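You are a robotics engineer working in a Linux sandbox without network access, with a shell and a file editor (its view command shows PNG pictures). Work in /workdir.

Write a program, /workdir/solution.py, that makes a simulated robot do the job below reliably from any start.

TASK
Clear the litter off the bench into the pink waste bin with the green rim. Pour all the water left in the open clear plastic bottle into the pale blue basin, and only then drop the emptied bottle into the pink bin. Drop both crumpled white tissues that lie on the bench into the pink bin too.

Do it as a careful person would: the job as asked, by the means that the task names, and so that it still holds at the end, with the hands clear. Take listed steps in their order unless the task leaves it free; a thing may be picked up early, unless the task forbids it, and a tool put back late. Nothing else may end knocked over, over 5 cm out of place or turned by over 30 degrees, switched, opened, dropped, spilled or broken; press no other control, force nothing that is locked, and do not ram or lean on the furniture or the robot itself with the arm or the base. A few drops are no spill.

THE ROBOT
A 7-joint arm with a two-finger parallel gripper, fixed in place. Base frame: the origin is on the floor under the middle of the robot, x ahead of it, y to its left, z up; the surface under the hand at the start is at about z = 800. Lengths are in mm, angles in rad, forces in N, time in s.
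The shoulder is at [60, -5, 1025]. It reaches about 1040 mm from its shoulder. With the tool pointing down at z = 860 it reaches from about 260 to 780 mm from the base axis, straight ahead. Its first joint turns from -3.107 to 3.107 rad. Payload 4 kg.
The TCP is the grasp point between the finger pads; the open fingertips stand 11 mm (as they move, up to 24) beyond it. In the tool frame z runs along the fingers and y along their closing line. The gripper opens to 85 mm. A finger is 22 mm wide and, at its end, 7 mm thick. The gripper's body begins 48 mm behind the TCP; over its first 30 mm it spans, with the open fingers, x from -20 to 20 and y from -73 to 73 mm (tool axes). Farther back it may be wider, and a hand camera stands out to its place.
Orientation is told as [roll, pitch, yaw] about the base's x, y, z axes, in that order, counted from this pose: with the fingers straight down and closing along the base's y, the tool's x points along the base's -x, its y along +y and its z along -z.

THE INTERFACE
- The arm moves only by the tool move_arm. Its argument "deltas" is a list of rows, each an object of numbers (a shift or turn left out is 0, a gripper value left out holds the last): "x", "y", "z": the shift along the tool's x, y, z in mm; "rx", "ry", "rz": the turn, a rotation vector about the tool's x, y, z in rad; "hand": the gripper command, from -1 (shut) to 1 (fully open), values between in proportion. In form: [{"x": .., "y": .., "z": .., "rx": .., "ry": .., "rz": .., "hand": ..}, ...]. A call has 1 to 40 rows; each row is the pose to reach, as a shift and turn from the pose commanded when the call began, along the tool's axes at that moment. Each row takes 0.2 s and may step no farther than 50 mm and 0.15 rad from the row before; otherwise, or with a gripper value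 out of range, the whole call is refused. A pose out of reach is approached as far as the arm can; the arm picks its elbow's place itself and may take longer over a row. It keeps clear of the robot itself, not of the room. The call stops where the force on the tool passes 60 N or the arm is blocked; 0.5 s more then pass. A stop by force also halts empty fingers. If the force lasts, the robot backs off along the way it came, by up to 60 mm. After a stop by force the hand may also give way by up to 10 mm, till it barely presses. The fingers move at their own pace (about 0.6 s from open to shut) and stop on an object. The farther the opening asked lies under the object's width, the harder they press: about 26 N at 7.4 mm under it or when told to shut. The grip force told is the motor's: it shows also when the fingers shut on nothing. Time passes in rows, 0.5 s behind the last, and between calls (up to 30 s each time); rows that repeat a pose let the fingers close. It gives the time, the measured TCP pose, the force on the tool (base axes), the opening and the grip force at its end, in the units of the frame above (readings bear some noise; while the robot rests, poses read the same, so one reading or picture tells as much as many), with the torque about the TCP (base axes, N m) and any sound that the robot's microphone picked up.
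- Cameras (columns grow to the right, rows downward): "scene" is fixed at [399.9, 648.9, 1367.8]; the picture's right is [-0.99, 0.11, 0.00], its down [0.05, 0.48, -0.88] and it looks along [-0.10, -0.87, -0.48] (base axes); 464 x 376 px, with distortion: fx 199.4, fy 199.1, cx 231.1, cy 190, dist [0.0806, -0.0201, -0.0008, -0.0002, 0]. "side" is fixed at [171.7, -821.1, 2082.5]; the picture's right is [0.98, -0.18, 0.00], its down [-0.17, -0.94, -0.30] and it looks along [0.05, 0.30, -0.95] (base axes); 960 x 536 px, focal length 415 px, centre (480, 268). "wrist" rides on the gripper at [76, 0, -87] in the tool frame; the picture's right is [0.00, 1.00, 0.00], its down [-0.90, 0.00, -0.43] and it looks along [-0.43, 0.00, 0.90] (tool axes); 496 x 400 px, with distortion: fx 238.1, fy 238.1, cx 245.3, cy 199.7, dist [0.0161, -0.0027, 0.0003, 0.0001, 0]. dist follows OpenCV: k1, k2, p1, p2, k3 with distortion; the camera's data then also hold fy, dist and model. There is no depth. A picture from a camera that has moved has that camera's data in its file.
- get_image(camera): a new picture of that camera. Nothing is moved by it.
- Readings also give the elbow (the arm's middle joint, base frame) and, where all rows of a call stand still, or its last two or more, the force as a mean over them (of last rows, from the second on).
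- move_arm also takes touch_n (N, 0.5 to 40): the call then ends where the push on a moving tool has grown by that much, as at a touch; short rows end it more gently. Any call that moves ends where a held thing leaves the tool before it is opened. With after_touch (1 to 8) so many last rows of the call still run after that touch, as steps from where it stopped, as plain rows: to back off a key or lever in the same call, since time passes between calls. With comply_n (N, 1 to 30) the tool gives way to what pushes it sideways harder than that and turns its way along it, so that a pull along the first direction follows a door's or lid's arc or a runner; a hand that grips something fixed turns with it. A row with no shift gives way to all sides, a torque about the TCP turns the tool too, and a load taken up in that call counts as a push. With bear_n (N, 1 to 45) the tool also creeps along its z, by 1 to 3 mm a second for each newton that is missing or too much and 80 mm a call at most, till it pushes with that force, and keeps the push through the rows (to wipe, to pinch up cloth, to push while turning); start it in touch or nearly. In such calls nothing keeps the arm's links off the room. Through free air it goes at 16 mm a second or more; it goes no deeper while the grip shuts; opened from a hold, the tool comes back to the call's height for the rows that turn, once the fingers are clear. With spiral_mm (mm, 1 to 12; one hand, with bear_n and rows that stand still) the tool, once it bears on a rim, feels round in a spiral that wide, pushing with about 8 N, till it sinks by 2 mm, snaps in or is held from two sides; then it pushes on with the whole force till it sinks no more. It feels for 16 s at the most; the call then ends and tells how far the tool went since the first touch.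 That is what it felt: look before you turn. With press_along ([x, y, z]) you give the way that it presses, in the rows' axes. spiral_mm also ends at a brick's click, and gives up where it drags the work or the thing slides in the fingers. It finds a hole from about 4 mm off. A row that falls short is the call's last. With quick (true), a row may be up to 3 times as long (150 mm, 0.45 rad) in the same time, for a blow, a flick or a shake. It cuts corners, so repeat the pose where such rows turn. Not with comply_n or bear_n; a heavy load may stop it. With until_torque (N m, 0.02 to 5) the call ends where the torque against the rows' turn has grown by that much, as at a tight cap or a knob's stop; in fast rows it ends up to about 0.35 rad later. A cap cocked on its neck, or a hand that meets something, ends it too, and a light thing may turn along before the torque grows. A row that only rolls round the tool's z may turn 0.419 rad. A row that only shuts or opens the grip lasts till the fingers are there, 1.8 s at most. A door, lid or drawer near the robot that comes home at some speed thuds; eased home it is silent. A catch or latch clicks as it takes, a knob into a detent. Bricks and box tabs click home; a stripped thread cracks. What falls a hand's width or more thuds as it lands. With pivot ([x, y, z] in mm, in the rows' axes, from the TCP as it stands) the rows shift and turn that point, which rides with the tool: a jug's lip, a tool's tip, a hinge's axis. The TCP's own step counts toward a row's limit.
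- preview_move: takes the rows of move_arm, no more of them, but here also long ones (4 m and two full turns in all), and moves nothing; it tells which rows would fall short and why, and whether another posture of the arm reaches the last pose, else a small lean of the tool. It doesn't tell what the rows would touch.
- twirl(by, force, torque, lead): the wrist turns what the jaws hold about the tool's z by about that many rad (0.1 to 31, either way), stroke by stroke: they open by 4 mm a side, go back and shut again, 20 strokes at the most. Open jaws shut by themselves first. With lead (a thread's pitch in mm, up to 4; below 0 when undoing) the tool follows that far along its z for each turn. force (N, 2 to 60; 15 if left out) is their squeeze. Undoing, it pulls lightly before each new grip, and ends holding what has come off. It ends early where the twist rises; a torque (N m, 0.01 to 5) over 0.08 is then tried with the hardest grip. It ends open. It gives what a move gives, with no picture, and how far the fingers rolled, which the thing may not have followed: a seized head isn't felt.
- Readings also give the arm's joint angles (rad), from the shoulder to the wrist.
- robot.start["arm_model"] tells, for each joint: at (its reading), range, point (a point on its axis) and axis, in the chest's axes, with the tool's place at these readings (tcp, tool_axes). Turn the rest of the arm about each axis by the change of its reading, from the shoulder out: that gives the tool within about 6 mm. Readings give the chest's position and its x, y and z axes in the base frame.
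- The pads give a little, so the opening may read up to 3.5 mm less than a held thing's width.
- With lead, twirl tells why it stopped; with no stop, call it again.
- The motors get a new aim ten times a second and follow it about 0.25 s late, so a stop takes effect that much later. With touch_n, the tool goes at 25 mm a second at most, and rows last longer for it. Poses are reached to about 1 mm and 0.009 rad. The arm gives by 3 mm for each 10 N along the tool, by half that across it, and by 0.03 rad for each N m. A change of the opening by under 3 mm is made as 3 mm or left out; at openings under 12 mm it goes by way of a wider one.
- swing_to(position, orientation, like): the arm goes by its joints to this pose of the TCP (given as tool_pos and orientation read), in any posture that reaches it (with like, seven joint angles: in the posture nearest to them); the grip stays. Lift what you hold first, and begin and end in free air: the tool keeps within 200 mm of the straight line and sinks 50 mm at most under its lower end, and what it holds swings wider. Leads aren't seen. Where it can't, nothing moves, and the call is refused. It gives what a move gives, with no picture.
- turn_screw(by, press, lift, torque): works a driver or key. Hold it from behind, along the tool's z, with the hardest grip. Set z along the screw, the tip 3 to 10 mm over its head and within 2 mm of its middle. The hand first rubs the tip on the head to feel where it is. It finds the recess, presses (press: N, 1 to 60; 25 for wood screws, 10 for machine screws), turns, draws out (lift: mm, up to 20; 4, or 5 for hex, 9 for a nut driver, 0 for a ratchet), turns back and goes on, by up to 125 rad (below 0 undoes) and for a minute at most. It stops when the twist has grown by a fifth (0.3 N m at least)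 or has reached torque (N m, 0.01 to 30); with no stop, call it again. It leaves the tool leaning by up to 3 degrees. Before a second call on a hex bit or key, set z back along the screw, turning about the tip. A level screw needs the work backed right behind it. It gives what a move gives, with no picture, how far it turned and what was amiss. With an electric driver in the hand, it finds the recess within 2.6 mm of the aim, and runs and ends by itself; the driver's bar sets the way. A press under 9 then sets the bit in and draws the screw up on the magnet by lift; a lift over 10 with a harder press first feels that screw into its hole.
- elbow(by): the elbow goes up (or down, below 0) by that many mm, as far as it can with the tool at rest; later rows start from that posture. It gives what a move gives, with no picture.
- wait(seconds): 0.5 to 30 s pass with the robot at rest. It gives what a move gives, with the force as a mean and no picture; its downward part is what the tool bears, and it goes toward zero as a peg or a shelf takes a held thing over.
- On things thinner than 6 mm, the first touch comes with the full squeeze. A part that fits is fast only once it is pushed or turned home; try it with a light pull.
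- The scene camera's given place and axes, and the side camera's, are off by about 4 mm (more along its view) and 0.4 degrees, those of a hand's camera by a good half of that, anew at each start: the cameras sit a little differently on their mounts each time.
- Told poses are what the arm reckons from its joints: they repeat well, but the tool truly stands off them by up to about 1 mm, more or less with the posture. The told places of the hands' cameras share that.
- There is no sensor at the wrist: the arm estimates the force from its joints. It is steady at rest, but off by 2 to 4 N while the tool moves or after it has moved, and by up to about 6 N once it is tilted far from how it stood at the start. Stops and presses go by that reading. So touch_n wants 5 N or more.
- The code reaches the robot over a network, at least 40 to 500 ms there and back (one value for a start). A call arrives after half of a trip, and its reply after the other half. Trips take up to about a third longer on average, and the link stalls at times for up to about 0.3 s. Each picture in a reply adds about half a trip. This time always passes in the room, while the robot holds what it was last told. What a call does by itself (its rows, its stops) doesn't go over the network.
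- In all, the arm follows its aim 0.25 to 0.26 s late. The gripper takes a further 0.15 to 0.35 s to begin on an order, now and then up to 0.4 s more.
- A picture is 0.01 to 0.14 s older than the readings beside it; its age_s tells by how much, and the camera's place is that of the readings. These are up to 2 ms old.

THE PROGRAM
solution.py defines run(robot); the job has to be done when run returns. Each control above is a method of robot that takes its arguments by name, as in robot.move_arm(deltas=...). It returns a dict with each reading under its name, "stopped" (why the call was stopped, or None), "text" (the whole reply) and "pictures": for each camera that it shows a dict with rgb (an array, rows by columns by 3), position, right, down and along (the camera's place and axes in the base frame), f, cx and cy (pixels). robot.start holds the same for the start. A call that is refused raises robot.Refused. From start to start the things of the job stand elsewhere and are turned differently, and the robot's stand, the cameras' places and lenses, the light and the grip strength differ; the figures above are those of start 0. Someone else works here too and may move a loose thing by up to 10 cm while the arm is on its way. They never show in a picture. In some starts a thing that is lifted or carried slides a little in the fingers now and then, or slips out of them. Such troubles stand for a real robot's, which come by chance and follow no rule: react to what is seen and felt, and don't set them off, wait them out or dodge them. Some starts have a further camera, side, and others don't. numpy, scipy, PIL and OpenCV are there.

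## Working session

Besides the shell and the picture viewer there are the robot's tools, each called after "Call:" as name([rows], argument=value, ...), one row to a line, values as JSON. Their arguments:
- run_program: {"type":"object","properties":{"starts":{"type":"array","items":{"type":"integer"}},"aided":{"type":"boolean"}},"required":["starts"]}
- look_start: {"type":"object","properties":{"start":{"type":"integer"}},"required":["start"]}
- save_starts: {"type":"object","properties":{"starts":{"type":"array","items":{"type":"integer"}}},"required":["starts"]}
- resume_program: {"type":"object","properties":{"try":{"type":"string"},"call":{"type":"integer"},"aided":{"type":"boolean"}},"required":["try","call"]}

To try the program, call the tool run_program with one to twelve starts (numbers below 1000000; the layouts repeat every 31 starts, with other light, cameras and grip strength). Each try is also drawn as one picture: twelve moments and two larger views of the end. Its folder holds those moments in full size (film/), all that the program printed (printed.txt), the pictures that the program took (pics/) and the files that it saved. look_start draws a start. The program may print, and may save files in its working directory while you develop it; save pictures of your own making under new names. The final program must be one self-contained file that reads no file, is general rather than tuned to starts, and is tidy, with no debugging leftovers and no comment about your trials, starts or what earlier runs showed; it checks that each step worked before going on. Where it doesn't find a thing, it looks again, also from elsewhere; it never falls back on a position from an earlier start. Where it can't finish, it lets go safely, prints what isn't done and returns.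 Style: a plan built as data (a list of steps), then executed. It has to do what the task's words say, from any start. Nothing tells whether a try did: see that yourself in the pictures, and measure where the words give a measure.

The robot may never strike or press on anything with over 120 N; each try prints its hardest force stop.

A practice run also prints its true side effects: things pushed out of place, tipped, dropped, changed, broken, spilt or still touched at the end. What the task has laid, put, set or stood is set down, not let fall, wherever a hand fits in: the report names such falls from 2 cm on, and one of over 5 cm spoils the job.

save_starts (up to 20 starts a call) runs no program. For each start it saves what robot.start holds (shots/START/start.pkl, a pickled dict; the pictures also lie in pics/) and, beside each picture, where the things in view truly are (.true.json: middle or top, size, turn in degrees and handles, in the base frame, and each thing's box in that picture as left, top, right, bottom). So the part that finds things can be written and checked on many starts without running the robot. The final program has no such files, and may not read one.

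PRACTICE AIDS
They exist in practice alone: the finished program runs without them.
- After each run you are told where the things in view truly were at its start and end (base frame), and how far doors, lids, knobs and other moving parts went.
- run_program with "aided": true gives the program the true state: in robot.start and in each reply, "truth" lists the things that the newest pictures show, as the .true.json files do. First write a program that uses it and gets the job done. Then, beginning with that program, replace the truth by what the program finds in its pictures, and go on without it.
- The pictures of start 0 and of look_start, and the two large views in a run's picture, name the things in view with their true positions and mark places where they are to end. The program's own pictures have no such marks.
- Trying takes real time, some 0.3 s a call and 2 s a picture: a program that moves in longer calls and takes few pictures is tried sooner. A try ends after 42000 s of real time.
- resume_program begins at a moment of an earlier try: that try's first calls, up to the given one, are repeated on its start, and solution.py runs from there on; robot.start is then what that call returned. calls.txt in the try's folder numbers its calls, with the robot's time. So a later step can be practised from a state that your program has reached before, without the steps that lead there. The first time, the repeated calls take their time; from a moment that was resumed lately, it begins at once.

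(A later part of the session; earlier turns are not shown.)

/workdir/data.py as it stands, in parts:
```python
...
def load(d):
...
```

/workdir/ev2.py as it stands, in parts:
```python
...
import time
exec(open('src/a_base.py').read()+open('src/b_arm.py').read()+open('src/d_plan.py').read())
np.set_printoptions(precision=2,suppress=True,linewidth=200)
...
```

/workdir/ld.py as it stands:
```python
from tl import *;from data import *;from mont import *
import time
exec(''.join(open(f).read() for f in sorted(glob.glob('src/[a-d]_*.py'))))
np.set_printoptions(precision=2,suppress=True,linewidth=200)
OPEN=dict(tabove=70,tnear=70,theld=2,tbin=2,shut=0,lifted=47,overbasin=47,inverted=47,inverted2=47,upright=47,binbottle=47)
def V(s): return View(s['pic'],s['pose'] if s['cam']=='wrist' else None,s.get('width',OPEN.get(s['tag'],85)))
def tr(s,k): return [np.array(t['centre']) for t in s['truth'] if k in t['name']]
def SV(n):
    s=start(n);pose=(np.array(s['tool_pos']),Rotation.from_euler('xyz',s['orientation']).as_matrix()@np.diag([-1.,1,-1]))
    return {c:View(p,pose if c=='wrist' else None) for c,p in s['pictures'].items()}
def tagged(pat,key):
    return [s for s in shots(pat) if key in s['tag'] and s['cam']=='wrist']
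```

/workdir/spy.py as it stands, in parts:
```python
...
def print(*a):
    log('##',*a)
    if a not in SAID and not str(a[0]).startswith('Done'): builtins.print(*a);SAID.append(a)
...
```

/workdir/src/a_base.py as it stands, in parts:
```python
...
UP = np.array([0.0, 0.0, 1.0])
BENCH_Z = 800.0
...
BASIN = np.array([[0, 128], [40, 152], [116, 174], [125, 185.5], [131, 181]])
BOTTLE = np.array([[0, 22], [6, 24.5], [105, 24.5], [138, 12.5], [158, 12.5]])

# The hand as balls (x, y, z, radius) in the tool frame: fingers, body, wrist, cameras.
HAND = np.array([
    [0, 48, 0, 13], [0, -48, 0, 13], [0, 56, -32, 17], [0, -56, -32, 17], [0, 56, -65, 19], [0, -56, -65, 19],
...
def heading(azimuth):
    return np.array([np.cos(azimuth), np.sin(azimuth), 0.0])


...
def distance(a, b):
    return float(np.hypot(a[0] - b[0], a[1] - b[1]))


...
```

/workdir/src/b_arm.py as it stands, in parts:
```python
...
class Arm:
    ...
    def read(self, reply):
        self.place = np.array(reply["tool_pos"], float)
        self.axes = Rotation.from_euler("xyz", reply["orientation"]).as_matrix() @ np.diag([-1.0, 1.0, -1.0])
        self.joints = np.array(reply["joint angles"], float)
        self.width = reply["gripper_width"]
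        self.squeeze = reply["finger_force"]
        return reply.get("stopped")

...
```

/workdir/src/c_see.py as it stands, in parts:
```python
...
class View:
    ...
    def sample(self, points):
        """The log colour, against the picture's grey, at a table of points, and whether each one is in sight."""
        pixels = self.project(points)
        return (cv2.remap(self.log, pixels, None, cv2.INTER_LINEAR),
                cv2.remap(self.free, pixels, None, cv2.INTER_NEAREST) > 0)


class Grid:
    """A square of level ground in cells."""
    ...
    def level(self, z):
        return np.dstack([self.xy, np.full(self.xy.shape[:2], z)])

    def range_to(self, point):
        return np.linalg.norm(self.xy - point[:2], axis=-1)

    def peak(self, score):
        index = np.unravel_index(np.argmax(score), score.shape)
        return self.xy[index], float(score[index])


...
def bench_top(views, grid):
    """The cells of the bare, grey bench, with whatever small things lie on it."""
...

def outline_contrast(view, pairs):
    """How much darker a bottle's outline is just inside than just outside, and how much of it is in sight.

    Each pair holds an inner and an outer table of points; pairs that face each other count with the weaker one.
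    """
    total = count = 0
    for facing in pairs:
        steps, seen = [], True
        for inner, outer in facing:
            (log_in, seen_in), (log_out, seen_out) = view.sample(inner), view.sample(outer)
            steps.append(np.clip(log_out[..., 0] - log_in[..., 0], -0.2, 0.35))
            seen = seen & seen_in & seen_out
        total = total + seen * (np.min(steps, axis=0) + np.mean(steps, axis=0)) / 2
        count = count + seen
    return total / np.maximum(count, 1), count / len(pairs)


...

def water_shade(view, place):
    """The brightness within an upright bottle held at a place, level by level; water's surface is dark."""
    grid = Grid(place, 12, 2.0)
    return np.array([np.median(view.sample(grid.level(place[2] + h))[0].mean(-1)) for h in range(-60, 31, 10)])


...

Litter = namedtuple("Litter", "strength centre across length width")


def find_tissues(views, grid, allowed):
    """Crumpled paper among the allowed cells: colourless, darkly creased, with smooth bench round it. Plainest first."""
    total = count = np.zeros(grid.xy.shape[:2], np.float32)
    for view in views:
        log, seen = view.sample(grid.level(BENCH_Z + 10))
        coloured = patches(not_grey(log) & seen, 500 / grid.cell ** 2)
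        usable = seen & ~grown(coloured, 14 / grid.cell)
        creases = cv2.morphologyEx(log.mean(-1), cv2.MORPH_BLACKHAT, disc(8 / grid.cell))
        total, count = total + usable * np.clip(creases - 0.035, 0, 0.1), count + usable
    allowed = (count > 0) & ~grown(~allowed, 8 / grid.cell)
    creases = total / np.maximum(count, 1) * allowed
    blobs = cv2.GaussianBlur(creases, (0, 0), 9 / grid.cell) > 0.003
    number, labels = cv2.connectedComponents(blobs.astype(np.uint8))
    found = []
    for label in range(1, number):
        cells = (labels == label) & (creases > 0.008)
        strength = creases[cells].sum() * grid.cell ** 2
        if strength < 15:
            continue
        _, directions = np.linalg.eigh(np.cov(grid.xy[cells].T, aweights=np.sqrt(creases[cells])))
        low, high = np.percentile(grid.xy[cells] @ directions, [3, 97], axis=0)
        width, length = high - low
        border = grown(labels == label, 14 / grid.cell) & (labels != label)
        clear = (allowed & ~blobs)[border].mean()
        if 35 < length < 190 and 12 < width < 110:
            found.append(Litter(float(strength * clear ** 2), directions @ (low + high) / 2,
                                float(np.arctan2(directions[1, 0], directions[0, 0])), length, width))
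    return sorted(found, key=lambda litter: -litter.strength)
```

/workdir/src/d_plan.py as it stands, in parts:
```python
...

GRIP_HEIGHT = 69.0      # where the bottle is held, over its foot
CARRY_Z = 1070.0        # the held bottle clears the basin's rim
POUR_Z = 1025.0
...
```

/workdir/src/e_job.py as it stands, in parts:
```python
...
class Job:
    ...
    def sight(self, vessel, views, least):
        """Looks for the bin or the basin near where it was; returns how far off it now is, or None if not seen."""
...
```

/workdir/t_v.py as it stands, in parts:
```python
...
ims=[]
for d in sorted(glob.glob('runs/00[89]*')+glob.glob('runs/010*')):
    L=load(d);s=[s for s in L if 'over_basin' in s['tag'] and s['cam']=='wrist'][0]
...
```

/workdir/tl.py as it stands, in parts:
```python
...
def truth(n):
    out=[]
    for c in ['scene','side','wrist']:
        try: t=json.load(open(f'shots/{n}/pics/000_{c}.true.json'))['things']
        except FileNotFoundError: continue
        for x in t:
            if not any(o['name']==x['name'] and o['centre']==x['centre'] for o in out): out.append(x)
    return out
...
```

View /workdir/v/a.png

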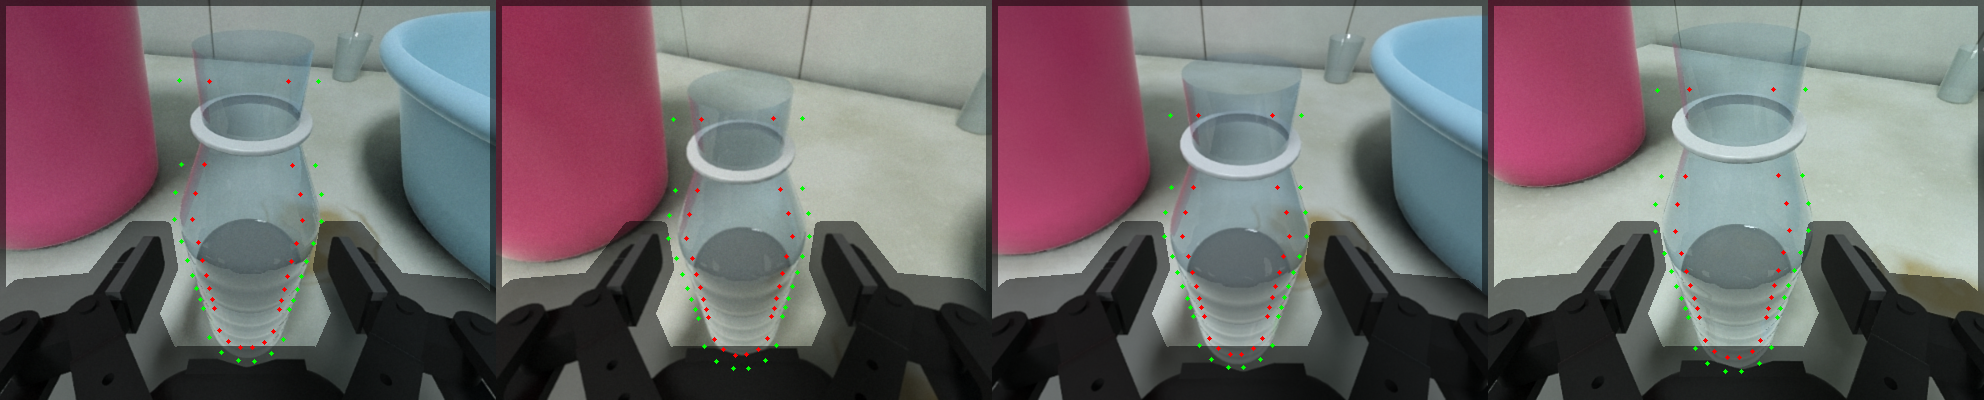

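```bash
cd /workdir && python3 - <<'EOF'
p='src/c_see.py';s=open(p).read()
old=s[s.index('def outline_contrast'):s.index('def water_shade')]
new='''def bottle_contrast(view, feet, axis, depth):
    """How well a bottle with its foot at each of these points fits the picture, and how much of it would be in sight.

    Its walls are darker than what lies just outside, on both sides, and the ring on its neck is lighter.
    """
    ahead = feet - view.origin
    ahead -= (ahead @ axis)[..., None] * axis
    away = np.maximum(np.linalg.norm(ahead, axis=-1, keepdims=True), 35.0)
    ahead /= np.linalg.norm(ahead, axis=-1, keepdims=True) + 1e-6
    aside = np.cross(axis, ahead)
    places = [(height, 0.0) for height in (10, 25, 40, 55, 70, 85, 100, 114, 126, 150)] + [(5, 0.6), (5, 1.0), (5, 1.4)]
    walls = count = 0
    for height, angle in places:
        radius = np.interp(height, *BOTTLE.T)
        radius = radius / np.sqrt(1 - (np.cos(angle) * radius / away) ** 2)
        steps, seen = [], True
        for side in (1, -1):
            out = side * np.cos(angle) * aside - np.sin(angle) * ahead
            (inner, seen_in), (outer, seen_out) = (view.sample(feet + height * axis + (radius + d) * out)
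                                                   for d in (-depth, depth))
            steps.append(np.clip(outer[..., 0] - inner[..., 0], -0.2, 0.35))
            seen = seen & seen_in & seen_out
        walls, count = walls + seen * (np.min(steps, axis=0) + np.mean(steps, axis=0)) / 2, count + seen
    ring = []
    for angle in np.linspace(-1.3, 1.3, 7):
        out = np.sin(angle) * aside - np.cos(angle) * ahead
        on, off = feet + NECK_RING[0] * axis + NECK_RING[1] * out, 4 * out - 2.8 * np.cos(angle) * axis
        middle, *beside = (view.sample(points)[0].mean(-1) for points in (on, on + off, on - off))
        ring.append(np.clip(middle - np.maximum(*beside), 0, 0.2))
    return walls / np.maximum(count, 1) + np.mean(ring, axis=0), count / len(places)


def bottle_score(views, grid, axis, depth):
    """That fit for each cell, as a mean over the views that show it. A lying bottle has its grip over the cell."""
    feet = grid.level(BENCH_Z) if axis[2] else grid.level(BENCH_Z + BOTTLE[1, 1]) - GRIP_HEIGHT * axis
    total = weight = 0
    for view in views:
        contrast, share = bottle_contrast(view, feet, axis, depth)
        share = share * (share > 0.5)
        total, weight = total + contrast * share, weight + share
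    return total / np.maximum(weight, min(len(views), 1.5))


# Something seen on the bench: how plainly, where, and the azimuth across it.
Sighting = namedtuple("Sighting", "strength centre across")


def find_bottle(views, grid, allowed, lying=False):
    """The bottle among the allowed cells, standing or else lying in any direction."""
    def best(grid, allowed, azimuths, depths):
        found = []
        for azimuth in azimuths:
            axis = heading(azimuth + np.pi / 2) if lying else UP
            score = np.mean([bottle_score(views, grid, axis, depth) for depth in depths], axis=0)
            centre, strength = grid.peak(np.where(allowed, score, -1))
            found.append(Sighting(strength, centre, azimuth))
        return max(found, key=lambda sighting: sighting.strength)

    rough = best(grid, allowed, np.arange(0, 2 * np.pi, 0.2) if lying else [0.0], [7.0])
    return best(Grid(rough.centre, 14, 1.0), True, rough.across + np.array([0, -0.1, 0.1] if lying else [0]), [7.0, 3.5])


'''
s=s.replace(old,new)
s=s.replace('''Litter = namedtuple("Litter", "strength centre across length width")


''','')
s=s.replace('''            found.append(Litter(float(strength * clear ** 2), directions @ (low + high) / 2,
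                                float(np.arctan2(directions[1, 0], directions[0, 0])), length, width))
    return sorted(found, key=lambda litter: -litter.strength)''','''            found.append(Sighting(float(strength * clear ** 2), directions @ (low + high) / 2,
                                  float(np.arctan2(directions[1, 0], directions[0, 0]))))
    return sorted(found, key=lambda sighting: -sighting.strength)''')
open(p,'w').write(s)
p='src/a_base.py';s=open(p).read()
s=s.replace("[138, 12.5], [158, 12.5]])\n","[138, 12.5], [158, 12.5]])\nNECK_RING = (142.0, 14.0)\nGRIP_HEIGHT = 69.0      # where the bottle is held, over its foot\n")
open(p,'w').write(s)
p='src/d_plan.py';s=open(p).read()
s=s.replace("GRIP_HEIGHT = 69.0      # where the bottle is held, over its foot\n","")
open(p,'w').write(s)
EOF
cat > t_b.py <<'EOF'
from ld import *
import sys
R={k:[] for k in ('survey','hover','before','between')};t0=time.time()
for d in sorted(sum([glob.glob('runs/'+p) for p in sys.argv[1:]],[])):
    L=load(d);T=truth(int(d.split('start')[1])%31);G=lambda k:np.array([x for x in T if k in x['name']][0]['centre'][:2]);b=G('bottle')
    vs=[V(s) for s in L if s['tag'] in('survey','find_vessels/survey')]
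    g=Grid((60,0),780,6.);r=g.range_to(np.array([60,0]));ok=bench_top(vs,g)&(r<780)&(r>170)&(g.range_to(G('bin'))>95)&(g.range_to(G('basin'))>150)
    f=find_bottle(vs,g,ok);f2=find_bottle(vs,g,ok&(g.range_to(b)>70));R['survey'].append([distance(f.centre,b),0,f.strength,f2.strength])
    S=[s for s in L if 'sight_bottle' in s['tag'] or s['tag'] in('hover','before','between')][-3:]
    for s,k in zip(S,list(R)[1:]):
        v=V(s);g=Grid(b+np.random.uniform(-3,3,2),140,4.);ok=(g.range_to(v.origin)>45)&(g.range_to(G('bin'))>120)&(g.range_to(G('basin'))>170)
        f=find_bottle([v],g,ok);f2=find_bottle([v],g,ok&(g.range_to(b)>70));u=b-v.origin[:2];u/=np.linalg.norm(u);e=f.centre-b
        R[k].append([e@u,e[1]*u[0]-e[0]*u[1],f.strength,f2.strength])
for k,E in R.items():
    E=np.array(E);print(k,len(E),'along',np.percentile(E[:,0],[0,10,50,90,100]).round(),'side',np.abs(E[:,1]).max().round(1),'sc',np.percentile(E[:,2],[0,10,50]),'next',np.percentile(E[:,3],[50,90,100]))
print(time.time()-t0)
EOF
(python3 t_b.py '00[58]*' '010*' > /tmp/o1 & python3 t_b.py '00[49]*' > /tmp/o2; wait); cat /tmp/o1 /tmp/o2
```

```text
survey 22 along [0. 1. 2. 4. 5.] side 0.0 sc [0.27 0.28 0.36] next [0.11 0.15 0.15]
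hover 22 along [-1. -1.  1.  4.  5.] side 4.8 sc [0.26 0.29 0.34] next [0.06 0.08 0.09]
before 22 along [-6. -2.  1.  5.  6.] side 3.5 sc [0.36 0.38 0.43] next [0.09 0.13 0.15]
between 22 along [ 3.  5. 17. 24. 26.] side 6.5 sc [0.11 0.14 0.2 ] next [0.07 0.1  0.14]
86.37448167800903
survey 16 along [0. 1. 3. 5. 5.] side 0.0 sc [0.22 0.27 0.34] next [0.09 0.12 0.15]
hover 16 along [-4. -2.  1.  3.  5.] side 4.4 sc [0.25 0.3  0.34] next [0.05 0.09 0.09]
before 16 along [-7. -3.  1.  5.  9.] side 4.3 sc [0.33 0.38 0.44] next [0.09 0.12 0.13]
between 16 along [ 3.  5. 14. 23. 26.] side 5.5 sc [0.14 0.17 0.21] next [0.09 0.11 0.13]
64.10798454284668
```

```bash
cd /workdir && cat > t_n.py <<'EOF'
from ld import *
import inspect
src=open('src/c_see.py').read();src=src[src.index('def bottle_contrast'):src.index('def bottle_score')]
D=[]
for d in sorted(glob.glob('runs/00[4589]*')+glob.glob('runs/010*')):
    S=[s for s in load(d) if 'sight_bottle' in s['tag'] or s['tag'] in('hover','before','between')][-1]
    t=np.array([x for x in truth(int(d.split('start')[1])%31) if 'bottle' in x['name']][0]['centre'][:2])
    D.append((V(S),t))
for nm,reps in (('base',[]),('clip',[('beside), 0, 0.2','beside), -0.1, 0.2')]),('notan',[('radius = radius / np.sqrt','_ = radius / np.sqrt')]),
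   ('off3',[('4 * out - 2.8 *','3.5 * out - 4 *')]),('off5',[('4 * out - 2.8 *','5 * out - 3.5 *')]),('mean',[('np.maximum(*beside), 0, 0.2','np.mean(beside,0), 0, 0.25')]),('ring2',[('+ np.mean(ring','+ 2*np.mean(ring')])):
    s=src
    for a,b in reps: assert a in s;s=s.replace(a,b)
    exec(s);E=[]
    for v,b in D:
        g=Grid(b,36,1.5);m=(bottle_score([v],g,UP,7.)+bottle_score([v],g,UP,3.5))/2;m[g.range_to(v.origin)<30]=-1
        c,sc=g.peak(m);u=b-v.origin[:2];u/=np.linalg.norm(u);e=c-b
        E.append([e@u,e[1]*u[0]-e[0]*u[1],sc])
    E=np.array(E);print(nm,'along',np.percentile(E[:,0],[0,10,50,90,100]).round(),'side',np.abs(E[:,1]).max().round(1),'sc',np.percentile(E[:,2],[0,10,50]))
EOF
python3 t_n.py
```

```text
base along [ 1.  4. 16. 23. 27.] side 6.1 sc [0.11 0.14 0.2 ]
clip along [ 1.  4. 16. 23. 27.] side 6.1 sc [0.11 0.14 0.2 ]
notan along [ 1.  4. 16. 23. 27.] side 6.1 sc [0.11 0.14 0.2 ]
off3 along [ 1.  4. 16. 23. 27.] side 6.1 sc [0.11 0.14 0.2 ]
off5 along [ 1.  4. 16. 23. 27.] side 6.1 sc [0.11 0.14 0.2 ]
mean along [ 1.  4. 16. 23. 27.] side 6.1 sc [0.11 0.14 0.2 ]
ring2 along [ 1.  4. 16. 23. 27.] side 6.1 sc [0.11 0.14 0.2 ]
```

```bash
cd /workdir && sed -i 's/    exec(s);E=\[\]/    exec(s,bottle_score.__globals__);E=[]/' t_n.py && python3 t_n.py
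```

```text
base along [ 1.  4. 16. 23. 27.] side 6.1 sc [0.11 0.14 0.2 ]
clip along [-1. -0.  6. 27. 42.] side 8.2 sc [0.09 0.12 0.17]
notan along [-1.  1.  5. 18. 25.] side 4.5 sc [0.13 0.17 0.21]
off3 along [ 1.  4. 17. 24. 26.] side 6.1 sc [0.11 0.14 0.2 ]
off5 along [ 1.  4. 15. 21. 27.] side 6.7 sc [0.11 0.14 0.19]
mean along [ 0.  4. 14. 23. 28.] side 5.8 sc [0.14 0.18 0.24]
ring2 along [-1.  0.  5. 29. 31.] side 8.2 sc [0.17 0.2  0.26]
```

```bash
cd /workdir && python3 - <<'EOF'
p='src/c_see.py';s=open(p).read()
s=s.replace("    away = np.maximum(np.linalg.norm(ahead, axis=-1, keepdims=True), 35.0)\n","")
s=s.replace("        radius = radius / np.sqrt(1 - (np.cos(angle) * radius / away) ** 2)\n","")
s=s.replace("np.maximum(*beside), 0, 0.2)","np.maximum(*beside), -0.1, 0.2)")
open(p,'w').write(s)
s=open('t_n.py').read()
a=s.index("for nm,reps in");b=s.index("    s=src")
s=s[:a]+"""for nm,reps in (('base',[]),('n9',[('1.3, 7)','1.3, 9)')]),('ring1.5',[('+ np.mean(ring','+ 1.5*np.mean(ring')]),('wide',[('-1.3, 1.3, 7)','-1.6, 1.6, 9)')]),('mean',[('np.maximum(*beside), -0.1','(np.maximum(*beside)+np.mean(beside,0))/2, -0.1')]),('mean1.5',[('np.maximum(*beside), -0.1','(np.maximum(*beside)+np.mean(beside,0))/2, -0.1'),('+ np.mean(ring','+ 1.5*np.mean(ring')])):
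"""+s[b:]
open('t_n.py','w').write(s)
EOF
python3 t_n.py
```

```text
base along [-3. -1.  3. 13. 42.] side 4.4 sc [0.12 0.13 0.2 ]
n9 along [-3. -1.  3. 11. 42.] side 4.4 sc [0.12 0.13 0.2 ]
ring1.5 along [-3. -1.  3.  9. 29.] side 5.7 sc [0.14 0.16 0.25]
wide along [-3. -1.  3. 14. 42.] side 4.4 sc [0.12 0.12 0.2 ]
mean along [-3. -1.  4. 13. 42.] side 4.4 sc [0.14 0.16 0.2 ]
mean1.5 along [-2. -1.  3.  9. 29.] side 5.7 sc [0.17 0.19 0.27]
```

```bash
cd /workdir && python3 - <<'EOF'
p='src/c_see.py';s=open(p).read()
s=s.replace("np.clip(middle - np.maximum(*beside), -0.1, 0.2)","np.clip(middle - (np.max(beside, axis=0) + np.mean(beside, axis=0)) / 2, -0.1, 0.2)")
s=s.replace("+ np.mean(ring, axis=0), count","+ 1.3 * np.mean(ring, axis=0), count")
open(p,'w').write(s)
EOF
(python3 t_b.py '00[58]*' '010*' > /tmp/o1 & python3 t_b.py '00[49]*' > /tmp/o2; wait); cat /tmp/o1 /tmp/o2
```

```text
survey 22 along [0. 1. 2. 4. 5.] side 0.0 sc [0.31 0.32 0.43] next [0.11 0.15 0.16]
hover 22 along [-2. -1.  2.  4.  6.] side 4.3 sc [0.33 0.35 0.39] next [0.06 0.08 0.11]
before 22 along [-7. -2.  1.  5.  6.] side 3.4 sc [0.44 0.45 0.52] next [0.11 0.15 0.17]
between 22 along [-1.  1.  5. 32. 46.] side 6.1 sc [0.11 0.17 0.23] next [0.12 0.15 0.2 ]
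66.25564360618591
survey 16 along [0. 1. 3. 4. 6.] side 0.0 sc [0.31 0.32 0.4 ] next [0.1  0.13 0.14]
hover 16 along [-4. -2.  1.  3.  4.] side 4.2 sc [0.33 0.37 0.39] next [0.06 0.1  0.13]
before 16 along [-7. -3.  1.  5.  8.] side 3.7 sc [0.39 0.45 0.51] next [0.12 0.15 0.18]
between 16 along [-1. -1.  4. 14. 25.] side 4.7 sc [0.17 0.19 0.28] next [0.13 0.16 0.17]
49.05593204498291
```

```bash
cd /workdir && ls && wc -l src/*.py spy.py && cat build.sh && cat src/a_base.py src/b_arm.py
```

```text
build.sh
data.py
ev1.py
ev2.py
ev3.py
ev4.py
ev5.py
exp1.py
exp2.py
kin.py
ld.py
m2.py
m3.py
mont.py
pics
runs
shots
solution.py
spy.py
src
start0
sumr.py
t_b.py
t_c.py
t_h.py
t_n.py
t_r.py
t_s.py
t_t.py
t_t2.py
t_v.py
t_w.py
tl.py
v
   85 src/a_base.py
  129 src/b_arm.py
  244 src/c_see.py
  167 src/d_plan.py
  334 src/e_job.py
   71 spy.py
 1030 total
#!/bin/bash
cd /workdir
if [ "$1" = dev ]; then cat src/[a-e]_*.py spy.py $2 > solution.py; else cat src/[a-e]_*.py > solution.py; fi
python3 -m pyflakes solution.py 2>/dev/null | head; python3 -c "import ast;ast.parse(open('solution.py').read())"; wc -l solution.py
"""Clears the litter off the bench: the bottle is emptied into the basin and binned, then both tissues.

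Lengths are in mm and angles in rad, in the robot's base frame.
"""
import itertools
from collections import namedtuple

import cv2
import numpy as np
from scipy.spatial.transform import Rotation

UP = np.array([0.0, 0.0, 1.0])
BENCH_Z = 800.0

# Round things, as (height over the foot, radius) from the foot up.
BIN = np.array([[0, 84], [236, 122], [247, 142.5], [258, 131], [247, 120]])
BASIN = np.array([[0, 128], [40, 152], [116, 174], [125, 185.5], [131, 181]])
BOTTLE = np.array([[0, 22], [6, 24.5], [105, 24.5], [138, 12.5], [158, 12.5]])
NECK_RING = (142.0, 14.0)
GRIP_HEIGHT = 69.0      # where the bottle is held, over its foot

# The hand as balls (x, y, z, radius) in the tool frame: fingers, body, wrist, cameras.
HAND = np.array([
    [0, 48, 0, 13], [0, -48, 0, 13], [0, 56, -32, 17], [0, -56, -32, 17], [0, 56, -65, 19], [0, -56, -65, 19],
    [0, 0, -75, 30], [0, 0, -115, 45], [0, 0, -160, 47], [0, 0, -210, 47], [0, 0, -260, 48], [0, 0, -310, 56],
    [84, 0, -100, 26], [56, 25, -162, 27], [56, -25, -162, 27], [-45, 0, -103, 25]], float)
NOTHING = np.zeros((0, 4))
FULL_OPENING = 85.0


class Trouble(Exception):
    """A step did not work out; it may be tried again."""


# ---------------------------------------------------------------- geometry

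def turn(vector):
    return cv2.Rodrigues(np.asarray(vector, float))[0]


def turn_between(first, second):
    """The rotation vector from one attitude to another, in the axes of the first."""
    return Rotation.from_matrix(first.T @ second).as_rotvec()


def wrap(angle):
    return (angle + np.pi) % (2 * np.pi) - np.pi


def heading(azimuth):
    return np.array([np.cos(azimuth), np.sin(azimuth), 0.0])


def attitude(azimuth, dip, roll=0.0):
    """Tool axes with the fingers along an azimuth, dipped under the level; unrolled, the camera is on top."""
    z = heading(azimuth) * np.cos(dip) - UP * np.sin(dip)
    x = heading(azimuth) * np.sin(dip) + UP * np.cos(dip)
    return np.column_stack([x, np.cross(z, x), z]) @ turn([0, 0, roll])


def at(xy, z):
    return np.array([xy[0], xy[1], z], float)


def distance(a, b):
    return float(np.hypot(a[0] - b[0], a[1] - b[1]))


def fill_in(poses, step=40.0, swing=0.12):
    """The poses along straight lines through the given ones, without the first."""
    path = []
    for (p0, r0), (p1, r1) in zip(poses, poses[1:]):
        w = turn_between(r0, r1)
        n = int(max(np.linalg.norm(p1 - p0) / step, np.linalg.norm(w) / swing)) + 1
        path += [(p0 + (p1 - p0) * k / n, r0 @ turn(w * k / n)) for k in range(1, n + 1)]
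    return path


def gap_to(balls, centre, profile):
    """The least gap between some balls and a round thing on the bench, taken as a hollow shell."""
    points = np.column_stack([balls[:, 2] - BENCH_Z, np.hypot(*(balls[:, :2] - centre).T)])
    starts, edges = profile[:-1], np.diff(profile, axis=0)
    offsets = points[:, None] - starts
    along = np.clip((offsets * edges).sum(-1) / (edges ** 2).sum(-1), 0, 1)
    return float((np.linalg.norm(offsets - along[..., None] * edges, axis=-1).min(1) - balls[:, 3]).min())


# ---------------------------------------------------------------- the arm

class Kinematics:
    """The arm's model. A posture has the elbow up and the wrist bent to one side (+1) or the other (-1)."""

    def __init__(self, start):
        model = start["arm_model"]
        chest, origin = np.array(start["chest axes"]).T, np.array(start["chest position"])
        self.zero, self.limits = np.array(model["at"]), np.array(model["range"])
        self.points = np.array(model["point"]) @ chest.T + origin
        self.axes = np.array(model["axis"]) @ chest.T
        self.tcp, self.tool = chest @ model["tcp"] + origin, chest @ np.array(model["tool_axes"]).T
        self.shoulder = at(self.points[0], self.points[1][2])
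        self.lengths = np.linalg.norm(np.diff([*self.points[1::2], self.tcp], axis=0), axis=1)

    def forward(self, joints):
        """The tool's place and axes, and the places of the elbow and the wrist."""
        axes, shift, places = np.eye(3), np.zeros(3), []
        for point, axis, angle in zip(self.points, self.axes, joints - self.zero):
            places.append(axes @ point + shift)
            step = turn(axis * angle)
            shift, axes = shift + axes @ (point - step @ point), axes @ step
        return axes @ self.tcp + shift, axes @ self.tool, places[3], places[5]

    def posture(self, place, axes, side):
        """Joint angles for a pose, to within a centimetre or so; None if it is out of reach."""
        upper, fore, hand = self.lengths
        reach = place - hand * axes[:, 2] - self.shoulder
        cosine = (reach @ reach - upper ** 2 - fore ** 2) / (2 * upper * fore)
        if abs(cosine) > 0.96:
            return None
        elbow, base = np.arccos(cosine), np.arctan2(reach[1], reach[0])
        lift = np.arctan2(np.hypot(*reach[:2]), reach[2]) - np.arctan2(fore * np.sin(elbow), upper + fore * cosine)
        m = (turn([0, 0, base]) @ turn([0, lift + elbow, 0])).T @ axes
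        return np.array([base, lift, 0.0, elbow, -np.arctan2(side * m[1, 2], side * m[0, 2]),
                         side * np.arccos(np.clip(m[2, 2], -1, 1)), np.arctan2(side * m[2, 1], side * m[2, 0])])

    def slack(self, joints):
        """How far the joint that is nearest to its limit can still turn."""
        return float(np.minimum(joints - self.limits[:, 0], self.limits[:, 1] - joints).min())

    def azimuth(self, xy):
        return float(np.arctan2(xy[1] - self.shoulder[1], xy[0] - self.shoulder[0]))

    def around(self, azimuth, radius, z):
        return at(self.shoulder + radius * heading(azimuth), z)


class Arm:
    """Moves the robot by poses in the base frame and keeps its latest readings."""

    def __init__(self, robot):
        self.robot = robot
        self.model = Kinematics(robot.start)
        self.read(robot.start)

    def read(self, reply):
        self.place = np.array(reply["tool_pos"], float)
        self.axes = Rotation.from_euler("xyz", reply["orientation"]).as_matrix() @ np.diag([-1.0, 1.0, -1.0])
        self.joints = np.array(reply["joint angles"], float)
        self.width = reply["gripper_width"]
        self.squeeze = reply["finger_force"]
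        return reply.get("stopped")

    @property
    def pose(self):
        return self.place, self.axes

    @property
    def side(self):
        return 1 if self.joints[5] >= 0 else -1

    def rows(self, path, opening=None, **options):
        """One row for each pose; returns why the robot stopped early, or None."""
        for first in range(0, len(path), 40):
            rows = [dict(zip(("x", "y", "z", "rx", "ry", "rz"),
                             map(float, [*self.axes.T @ (place - self.place), *turn_between(self.axes, axes)])))
                    for place, axes in path[first:first + 40]]
            if opening is not None:
                rows[0]["hand"] = 2 * opening / FULL_OPENING - 1
            stopped = self.read(self.robot.move_arm(deltas=rows, **options))
            if stopped:
                return stopped
        return None

    def is_at(self, pose, gap=3.0, angle=0.03):
        return np.linalg.norm(pose[0] - self.place) < gap and np.linalg.norm(turn_between(self.axes, pose[1])) < angle

    def move(self, *poses, step=35.0, opening=None):
        """Along straight lines through the poses."""
        stopped = self.rows(fill_in([self.pose, *poses], step, 0.12), opening)
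        if stopped:
            raise Trouble(f"the arm stopped: {stopped}")
        if not self.is_at(poses[-1], 12.0, 0.1):
            raise Trouble("the arm fell short of its aim")

    def swing(self, joints, pose=None):
        """By the joints to a posture, or to a pose near it, in hops short enough to keep near that way."""
        start = self.joints
        hops = int(np.abs(joints - start)[:6].max() / 1.3) + 1
        for k in range(1, hops + 1):
            like = start + (joints - start) * k / hops
            place, axes = pose if pose and k == hops else self.model.forward(like)[:2]
            angles = Rotation.from_matrix(axes @ np.diag([-1.0, 1.0, -1.0])).as_euler("xyz")
            try:
                reply = self.robot.swing_to(position=place.tolist(), orientation=angles.tolist(), like=like.tolist())
            except self.robot.Refused:
                between = [self.model.forward(q)[:2] for q in np.linspace(self.joints, like, 12)[1:-1]]
                self.move(*between, (place, axes))
                continue
            if self.read(reply):
                raise Trouble(f"the arm stopped: {reply['stopped']}")

    def grip(self, opening):
        self.rows([self.pose] * 4, opening)

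    def wait(self, seconds):
        self.read(self.robot.wait(seconds=seconds))

    def look(self, load=NOTHING):
        """A picture from the hand's camera, without the fingers and what they hold."""
        return View(self.robot.get_image(camera="wrist")["pictures"]["wrist"], self.pose, self.width, load)

    def look_from_room(self):
        """A picture from each fixed camera."""
        names = [name for name in self.robot.start["pictures"] if name != "wrist"]
        return [View(self.robot.get_image(camera=name)["pictures"][name]) for name in names]
```

```bash
cd /workdir && cat src/c_see.py
```

```text
# ---------------------------------------------------------------- seeing

class View:
    """A picture with its camera. For the hand's camera, the fingers and the balls they hold are masked out."""

    def __init__(self, picture, pose=None, opening=FULL_OPENING, load=NOTHING):
        self.origin = np.array(picture["position"], float)
        self.axes = np.column_stack([picture["right"], picture["down"], picture["along"]])
        self.focal = np.array([picture["f"], picture.get("fy", picture["f"])])
        self.centre = np.array([picture["cx"], picture["cy"]])
        self.distortion = picture.get("dist", np.zeros(5))
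        self.free = np.ones(picture["rgb"].shape[:2], np.uint8)
        self.free[[0, -1]] = self.free[:, [0, -1]] = 0
        if pose is not None:
            self.mask_hand(pose, opening, load)
        rgb = cv2.GaussianBlur(picture["rgb"].astype(np.float32), (0, 0), 0.7) + 6
        lit = rgb[(self.free > 0) & (rgb.min(-1) > np.median(rgb.min(-1)))]
        grey = np.median(lit, axis=0) if len(lit) else np.ones(3, np.float32)
        self.log = np.log(rgb / grey)

    def mask_hand(self, pose, opening, load):
        half, tip = opening / 2, np.interp(opening, [0, 50, FULL_OPENING], [24, 22, 11])
        pad = [[x, half + y, z] for x in (-13, 13) for y in (-3, 13) for z in (-25, tip + 3)]
        links = [[x, y, z] for x in (-20, 20) for y, z in ((half - 7, tip - 38), (half + 28, tip - 42), (72, -62), (10, -62))]
        palm = [[x, y, z] for x in (0, 20) for y in (0, 32) for z in (-52, -62)]
        held = [ball[:3] + ball[3] * way for ball in load for way in np.vstack([np.eye(3), -np.eye(3)])]
        for part, side in itertools.product(filter(len, (pad, links, palm, held)), (1, -1)):
            pixels = self.project(np.array(part) * [1, side, 1] @ pose[1].T + pose[0], widest=4.0)
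            cv2.fillConvexPoly(self.free, cv2.convexHull(pixels.astype(np.int32)), 0)
        self.free = cv2.erode(self.free, disc(5))

    def project(self, points, widest=2.0):
        """Pixels of points in the base frame; far outside the picture for those not in front of the lens."""
        x, y, z = np.moveaxis((np.asarray(points) - self.origin) @ self.axes, -1, 0)
        x, y = x / np.maximum(z, 1), y / np.maximum(z, 1)
        k1, k2, p1, p2, k3 = self.distortion
        r2 = np.minimum(x * x + y * y, widest ** 2)
        radial = 1 + r2 * (k1 + r2 * (k2 + r2 * k3))
        pixels = np.stack([x * radial + 2 * p1 * x * y + p2 * (r2 + 2 * x * x),
                           y * radial + 2 * p2 * x * y + p1 * (r2 + 2 * y * y)], -1) * self.focal + self.centre
        pixels[(z <= 1) | (r2 >= widest ** 2)] = -1000
        return pixels.astype(np.float32)

    def sample(self, points):
        """The log colour, against the picture's grey, at a table of points, and whether each one is in sight."""
        pixels = self.project(points)
        return (cv2.remap(self.log, pixels, None, cv2.INTER_LINEAR),
                cv2.remap(self.free, pixels, None, cv2.INTER_NEAREST) > 0)


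class Grid:
    """A square of level ground in cells."""

    def __init__(self, centre, half, cell):
        steps = np.arange(-half, half + cell / 2, cell)
        self.cell = cell
        self.xy = np.stack(np.meshgrid(centre[0] + steps, centre[1] + steps), -1)

    def level(self, z):
        return np.dstack([self.xy, np.full(self.xy.shape[:2], z)])

    def range_to(self, point):
        return np.linalg.norm(self.xy - point[:2], axis=-1)

    def peak(self, score):
        index = np.unravel_index(np.argmax(score), score.shape)
        return self.xy[index], float(score[index])


def disc(radius):
    return cv2.getStructuringElement(cv2.MORPH_ELLIPSE, (2 * int(radius) + 1,) * 2)


def grown(mask, radius):
    return cv2.dilate(mask.astype(np.uint8), disc(radius)) > 0


def band(inner, outer, cell):
    """A filter that takes the mean over a ring."""
    radii = Grid((0, 0), cell * np.ceil(outer / cell), cell).range_to(np.zeros(2))
    ring = np.clip(np.minimum(radii - inner, outer - radii) / cell + 0.5, 0, 1)
    return ring / ring.sum()


def is_pink(log):
    red, green, blue = np.moveaxis(log, -1, 0)
    return (red - green > 0.35) & (blue - green > 0.05) & (red - blue > 0.1)


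def is_green(log):
    red, green, blue = np.moveaxis(log, -1, 0)
    return (green - blue > 0.15) & (green - red > -0.1)


def is_pale_blue(log):
    red, green, blue = np.moveaxis(log, -1, 0)
    return (blue - red > 0.13) & (blue - red < 0.95) & (green - red > 0.08) & (blue - green > -0.03)


# A vessel's opening: its height and radius, the colour within it and the colour of the ring round it.
Rim = namedtuple("Rim", "z radius within around")
RIMS = {"bin": Rim(BENCH_Z + 244, 120.0, is_pink, is_green),
        "basin": Rim(BENCH_Z + 119, 185.0, is_pale_blue, lambda log: ~is_pale_blue(log))}


def find_rim(views, rim, centre, reach):
    """The middle of a vessel within reach of a point, and how many whole rims the views showed of it."""
    grid = Grid(centre, reach + rim.radius + 20, 4.0)
    inner, outer = band(rim.radius - 15, rim.radius, grid.cell), band(rim.radius, rim.radius + 15, grid.cell)
    score = np.zeros(grid.xy.shape[:2])
    for view in views:
        if view.origin[2] > rim.z + 60:
            log, seen = view.sample(grid.level(rim.z))
            within, around = (rim.within(log) & seen).astype(float), (rim.around(log) & seen).astype(float)
            score += (cv2.filter2D(within - around, -1, inner) + cv2.filter2D(around - within, -1, outer)) / 2
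    return grid.peak(np.where(grid.range_to(centre) <= reach, score, -1))


def patches(mask, least):
    """The mask without its patches of fewer cells than that."""
    _, labels, stats, _ = cv2.connectedComponentsWithStats(mask.astype(np.uint8))
    return (stats[:, cv2.CC_STAT_AREA] >= least)[labels] & (labels > 0)


def not_grey(log):
    return (np.ptp(log, axis=-1) > 0.2) | (log.max(-1) < -1.1)


def bench_top(views, grid):
    """The cells of the bare, grey bench, with whatever small things lie on it."""
    votes = np.zeros(grid.xy.shape[:2])
    for view in views:
        log, seen = view.sample(grid.level(BENCH_Z))
        odd = cv2.morphologyEx((not_grey(log) & seen).astype(np.uint8), cv2.MORPH_CLOSE, disc(18 / grid.cell))
        votes += seen * np.where(patches(odd, (110 / grid.cell) ** 2), -0.9, 1.0)
    wide = cv2.morphologyEx((votes > 0).astype(np.uint8), cv2.MORPH_OPEN, disc(45 / grid.cell))
    _, labels, stats, _ = cv2.connectedComponentsWithStats(wide)
    return labels == 1 + np.argmax(stats[1:, cv2.CC_STAT_AREA]) if wide.any() else wide > 0


def bottle_contrast(view, feet, axis, depth):
    """How well a bottle with its foot at each of these points fits the picture, and how much of it would be in sight.

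    Its walls are darker than what lies just outside, on both sides, and the ring on its neck is lighter.
    """
    ahead = feet - view.origin
    ahead -= (ahead @ axis)[..., None] * axis
    ahead /= np.linalg.norm(ahead, axis=-1, keepdims=True) + 1e-6
    aside = np.cross(axis, ahead)
    places = [(height, 0.0) for height in (10, 25, 40, 55, 70, 85, 100, 114, 126, 150)] + [(5, 0.6), (5, 1.0), (5, 1.4)]
    walls = count = 0
    for height, angle in places:
        radius = np.interp(height, *BOTTLE.T)
        steps, seen = [], True
        for side in (1, -1):
            out = side * np.cos(angle) * aside - np.sin(angle) * ahead
            (inner, seen_in), (outer, seen_out) = (view.sample(feet + height * axis + (radius + d) * out)
                                                   for d in (-depth, depth))
            steps.append(np.clip(outer[..., 0] - inner[..., 0], -0.2, 0.35))
            seen = seen & seen_in & seen_out
        walls, count = walls + seen * (np.min(steps, axis=0) + np.mean(steps, axis=0)) / 2, count + seen
    ring = []
    for angle in np.linspace(-1.3, 1.3, 7):
        out = np.sin(angle) * aside - np.cos(angle) * ahead
        on, off = feet + NECK_RING[0] * axis + NECK_RING[1] * out, 4 * out - 2.8 * np.cos(angle) * axis
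        middle, *beside = (view.sample(points)[0].mean(-1) for points in (on, on + off, on - off))
        ring.append(np.clip(middle - (np.max(beside, axis=0) + np.mean(beside, axis=0)) / 2, -0.1, 0.2))
    return walls / np.maximum(count, 1) + 1.3 * np.mean(ring, axis=0), count / len(places)


def bottle_score(views, grid, axis, depth):
    """That fit for each cell, as a mean over the views that show it. A lying bottle has its grip over the cell."""
    feet = grid.level(BENCH_Z) if axis[2] else grid.level(BENCH_Z + BOTTLE[1, 1]) - GRIP_HEIGHT * axis
    total = weight = 0
    for view in views:
        contrast, share = bottle_contrast(view, feet, axis, depth)
        share = share * (share > 0.5)
        total, weight = total + contrast * share, weight + share
    return total / np.maximum(weight, min(len(views), 1.5))


# Something seen on the bench: how plainly, where, and the azimuth across it.
Sighting = namedtuple("Sighting", "strength centre across")


def find_bottle(views, grid, allowed, lying=False):
    """The bottle among the allowed cells, standing or else lying in any direction."""
    def best(grid, allowed, azimuths, depths):
        found = []
        for azimuth in azimuths:
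            axis = heading(azimuth + np.pi / 2) if lying else UP
            score = np.mean([bottle_score(views, grid, axis, depth) for depth in depths], axis=0)
            centre, strength = grid.peak(np.where(allowed, score, -1))
            found.append(Sighting(strength, centre, azimuth))
        return max(found, key=lambda sighting: sighting.strength)

    rough = best(grid, allowed, np.arange(0, 2 * np.pi, 0.2) if lying else [0.0], [7.0])
    return best(Grid(rough.centre, 14, 1.0), True, rough.across + np.array([0, -0.1, 0.1] if lying else [0]), [7.0, 3.5])


def water_shade(view, place):
    """The brightness within an upright bottle held at a place, level by level; water's surface is dark."""
    grid = Grid(place, 12, 2.0)
    return np.array([np.median(view.sample(grid.level(place[2] + h))[0].mean(-1)) for h in range(-60, 31, 10)])


def bin_contents(view, centre):
    """How much of the bin's floor is covered, in mm²."""
    grid = Grid(centre, 90, 2.0)
    log, seen = view.sample(grid.level(BENCH_Z + 30))
    pale = (log[..., 0] - log[..., 1] < 0.3) & seen & (grid.range_to(centre) < 90)
    return float(pale.sum() * grid.cell ** 2)


def find_tissues(views, grid, allowed):
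    """Crumpled paper among the allowed cells: colourless, darkly creased, with smooth bench round it. Plainest first."""
    total = count = np.zeros(grid.xy.shape[:2], np.float32)
    for view in views:
        log, seen = view.sample(grid.level(BENCH_Z + 10))
        coloured = patches(not_grey(log) & seen, 500 / grid.cell ** 2)
        usable = seen & ~grown(coloured, 14 / grid.cell)
        creases = cv2.morphologyEx(log.mean(-1), cv2.MORPH_BLACKHAT, disc(8 / grid.cell))
        total, count = total + usable * np.clip(creases - 0.035, 0, 0.1), count + usable
    allowed = (count > 0) & ~grown(~allowed, 8 / grid.cell)
    creases = total / np.maximum(count, 1) * allowed
    blobs = cv2.GaussianBlur(creases, (0, 0), 9 / grid.cell) > 0.003
    number, labels = cv2.connectedComponents(blobs.astype(np.uint8))
    found = []
    for label in range(1, number):
        cells = (labels == label) & (creases > 0.008)
        strength = creases[cells].sum() * grid.cell ** 2
        if strength < 15:
            continue
        _, directions = np.linalg.eigh(np.cov(grid.xy[cells].T, aweights=np.sqrt(creases[cells])))
        low, high = np.percentile(grid.xy[cells] @ directions, [3, 97], axis=0)
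        width, length = high - low
        border = grown(labels == label, 14 / grid.cell) & (labels != label)
        clear = (allowed & ~blobs)[border].mean()
        if 35 < length < 190 and 12 < width < 110:
            found.append(Sighting(float(strength * clear ** 2), directions @ (low + high) / 2,
                                  float(np.arctan2(directions[1, 0], directions[0, 0]))))
    return sorted(found, key=lambda sighting: -sighting.strength)
```

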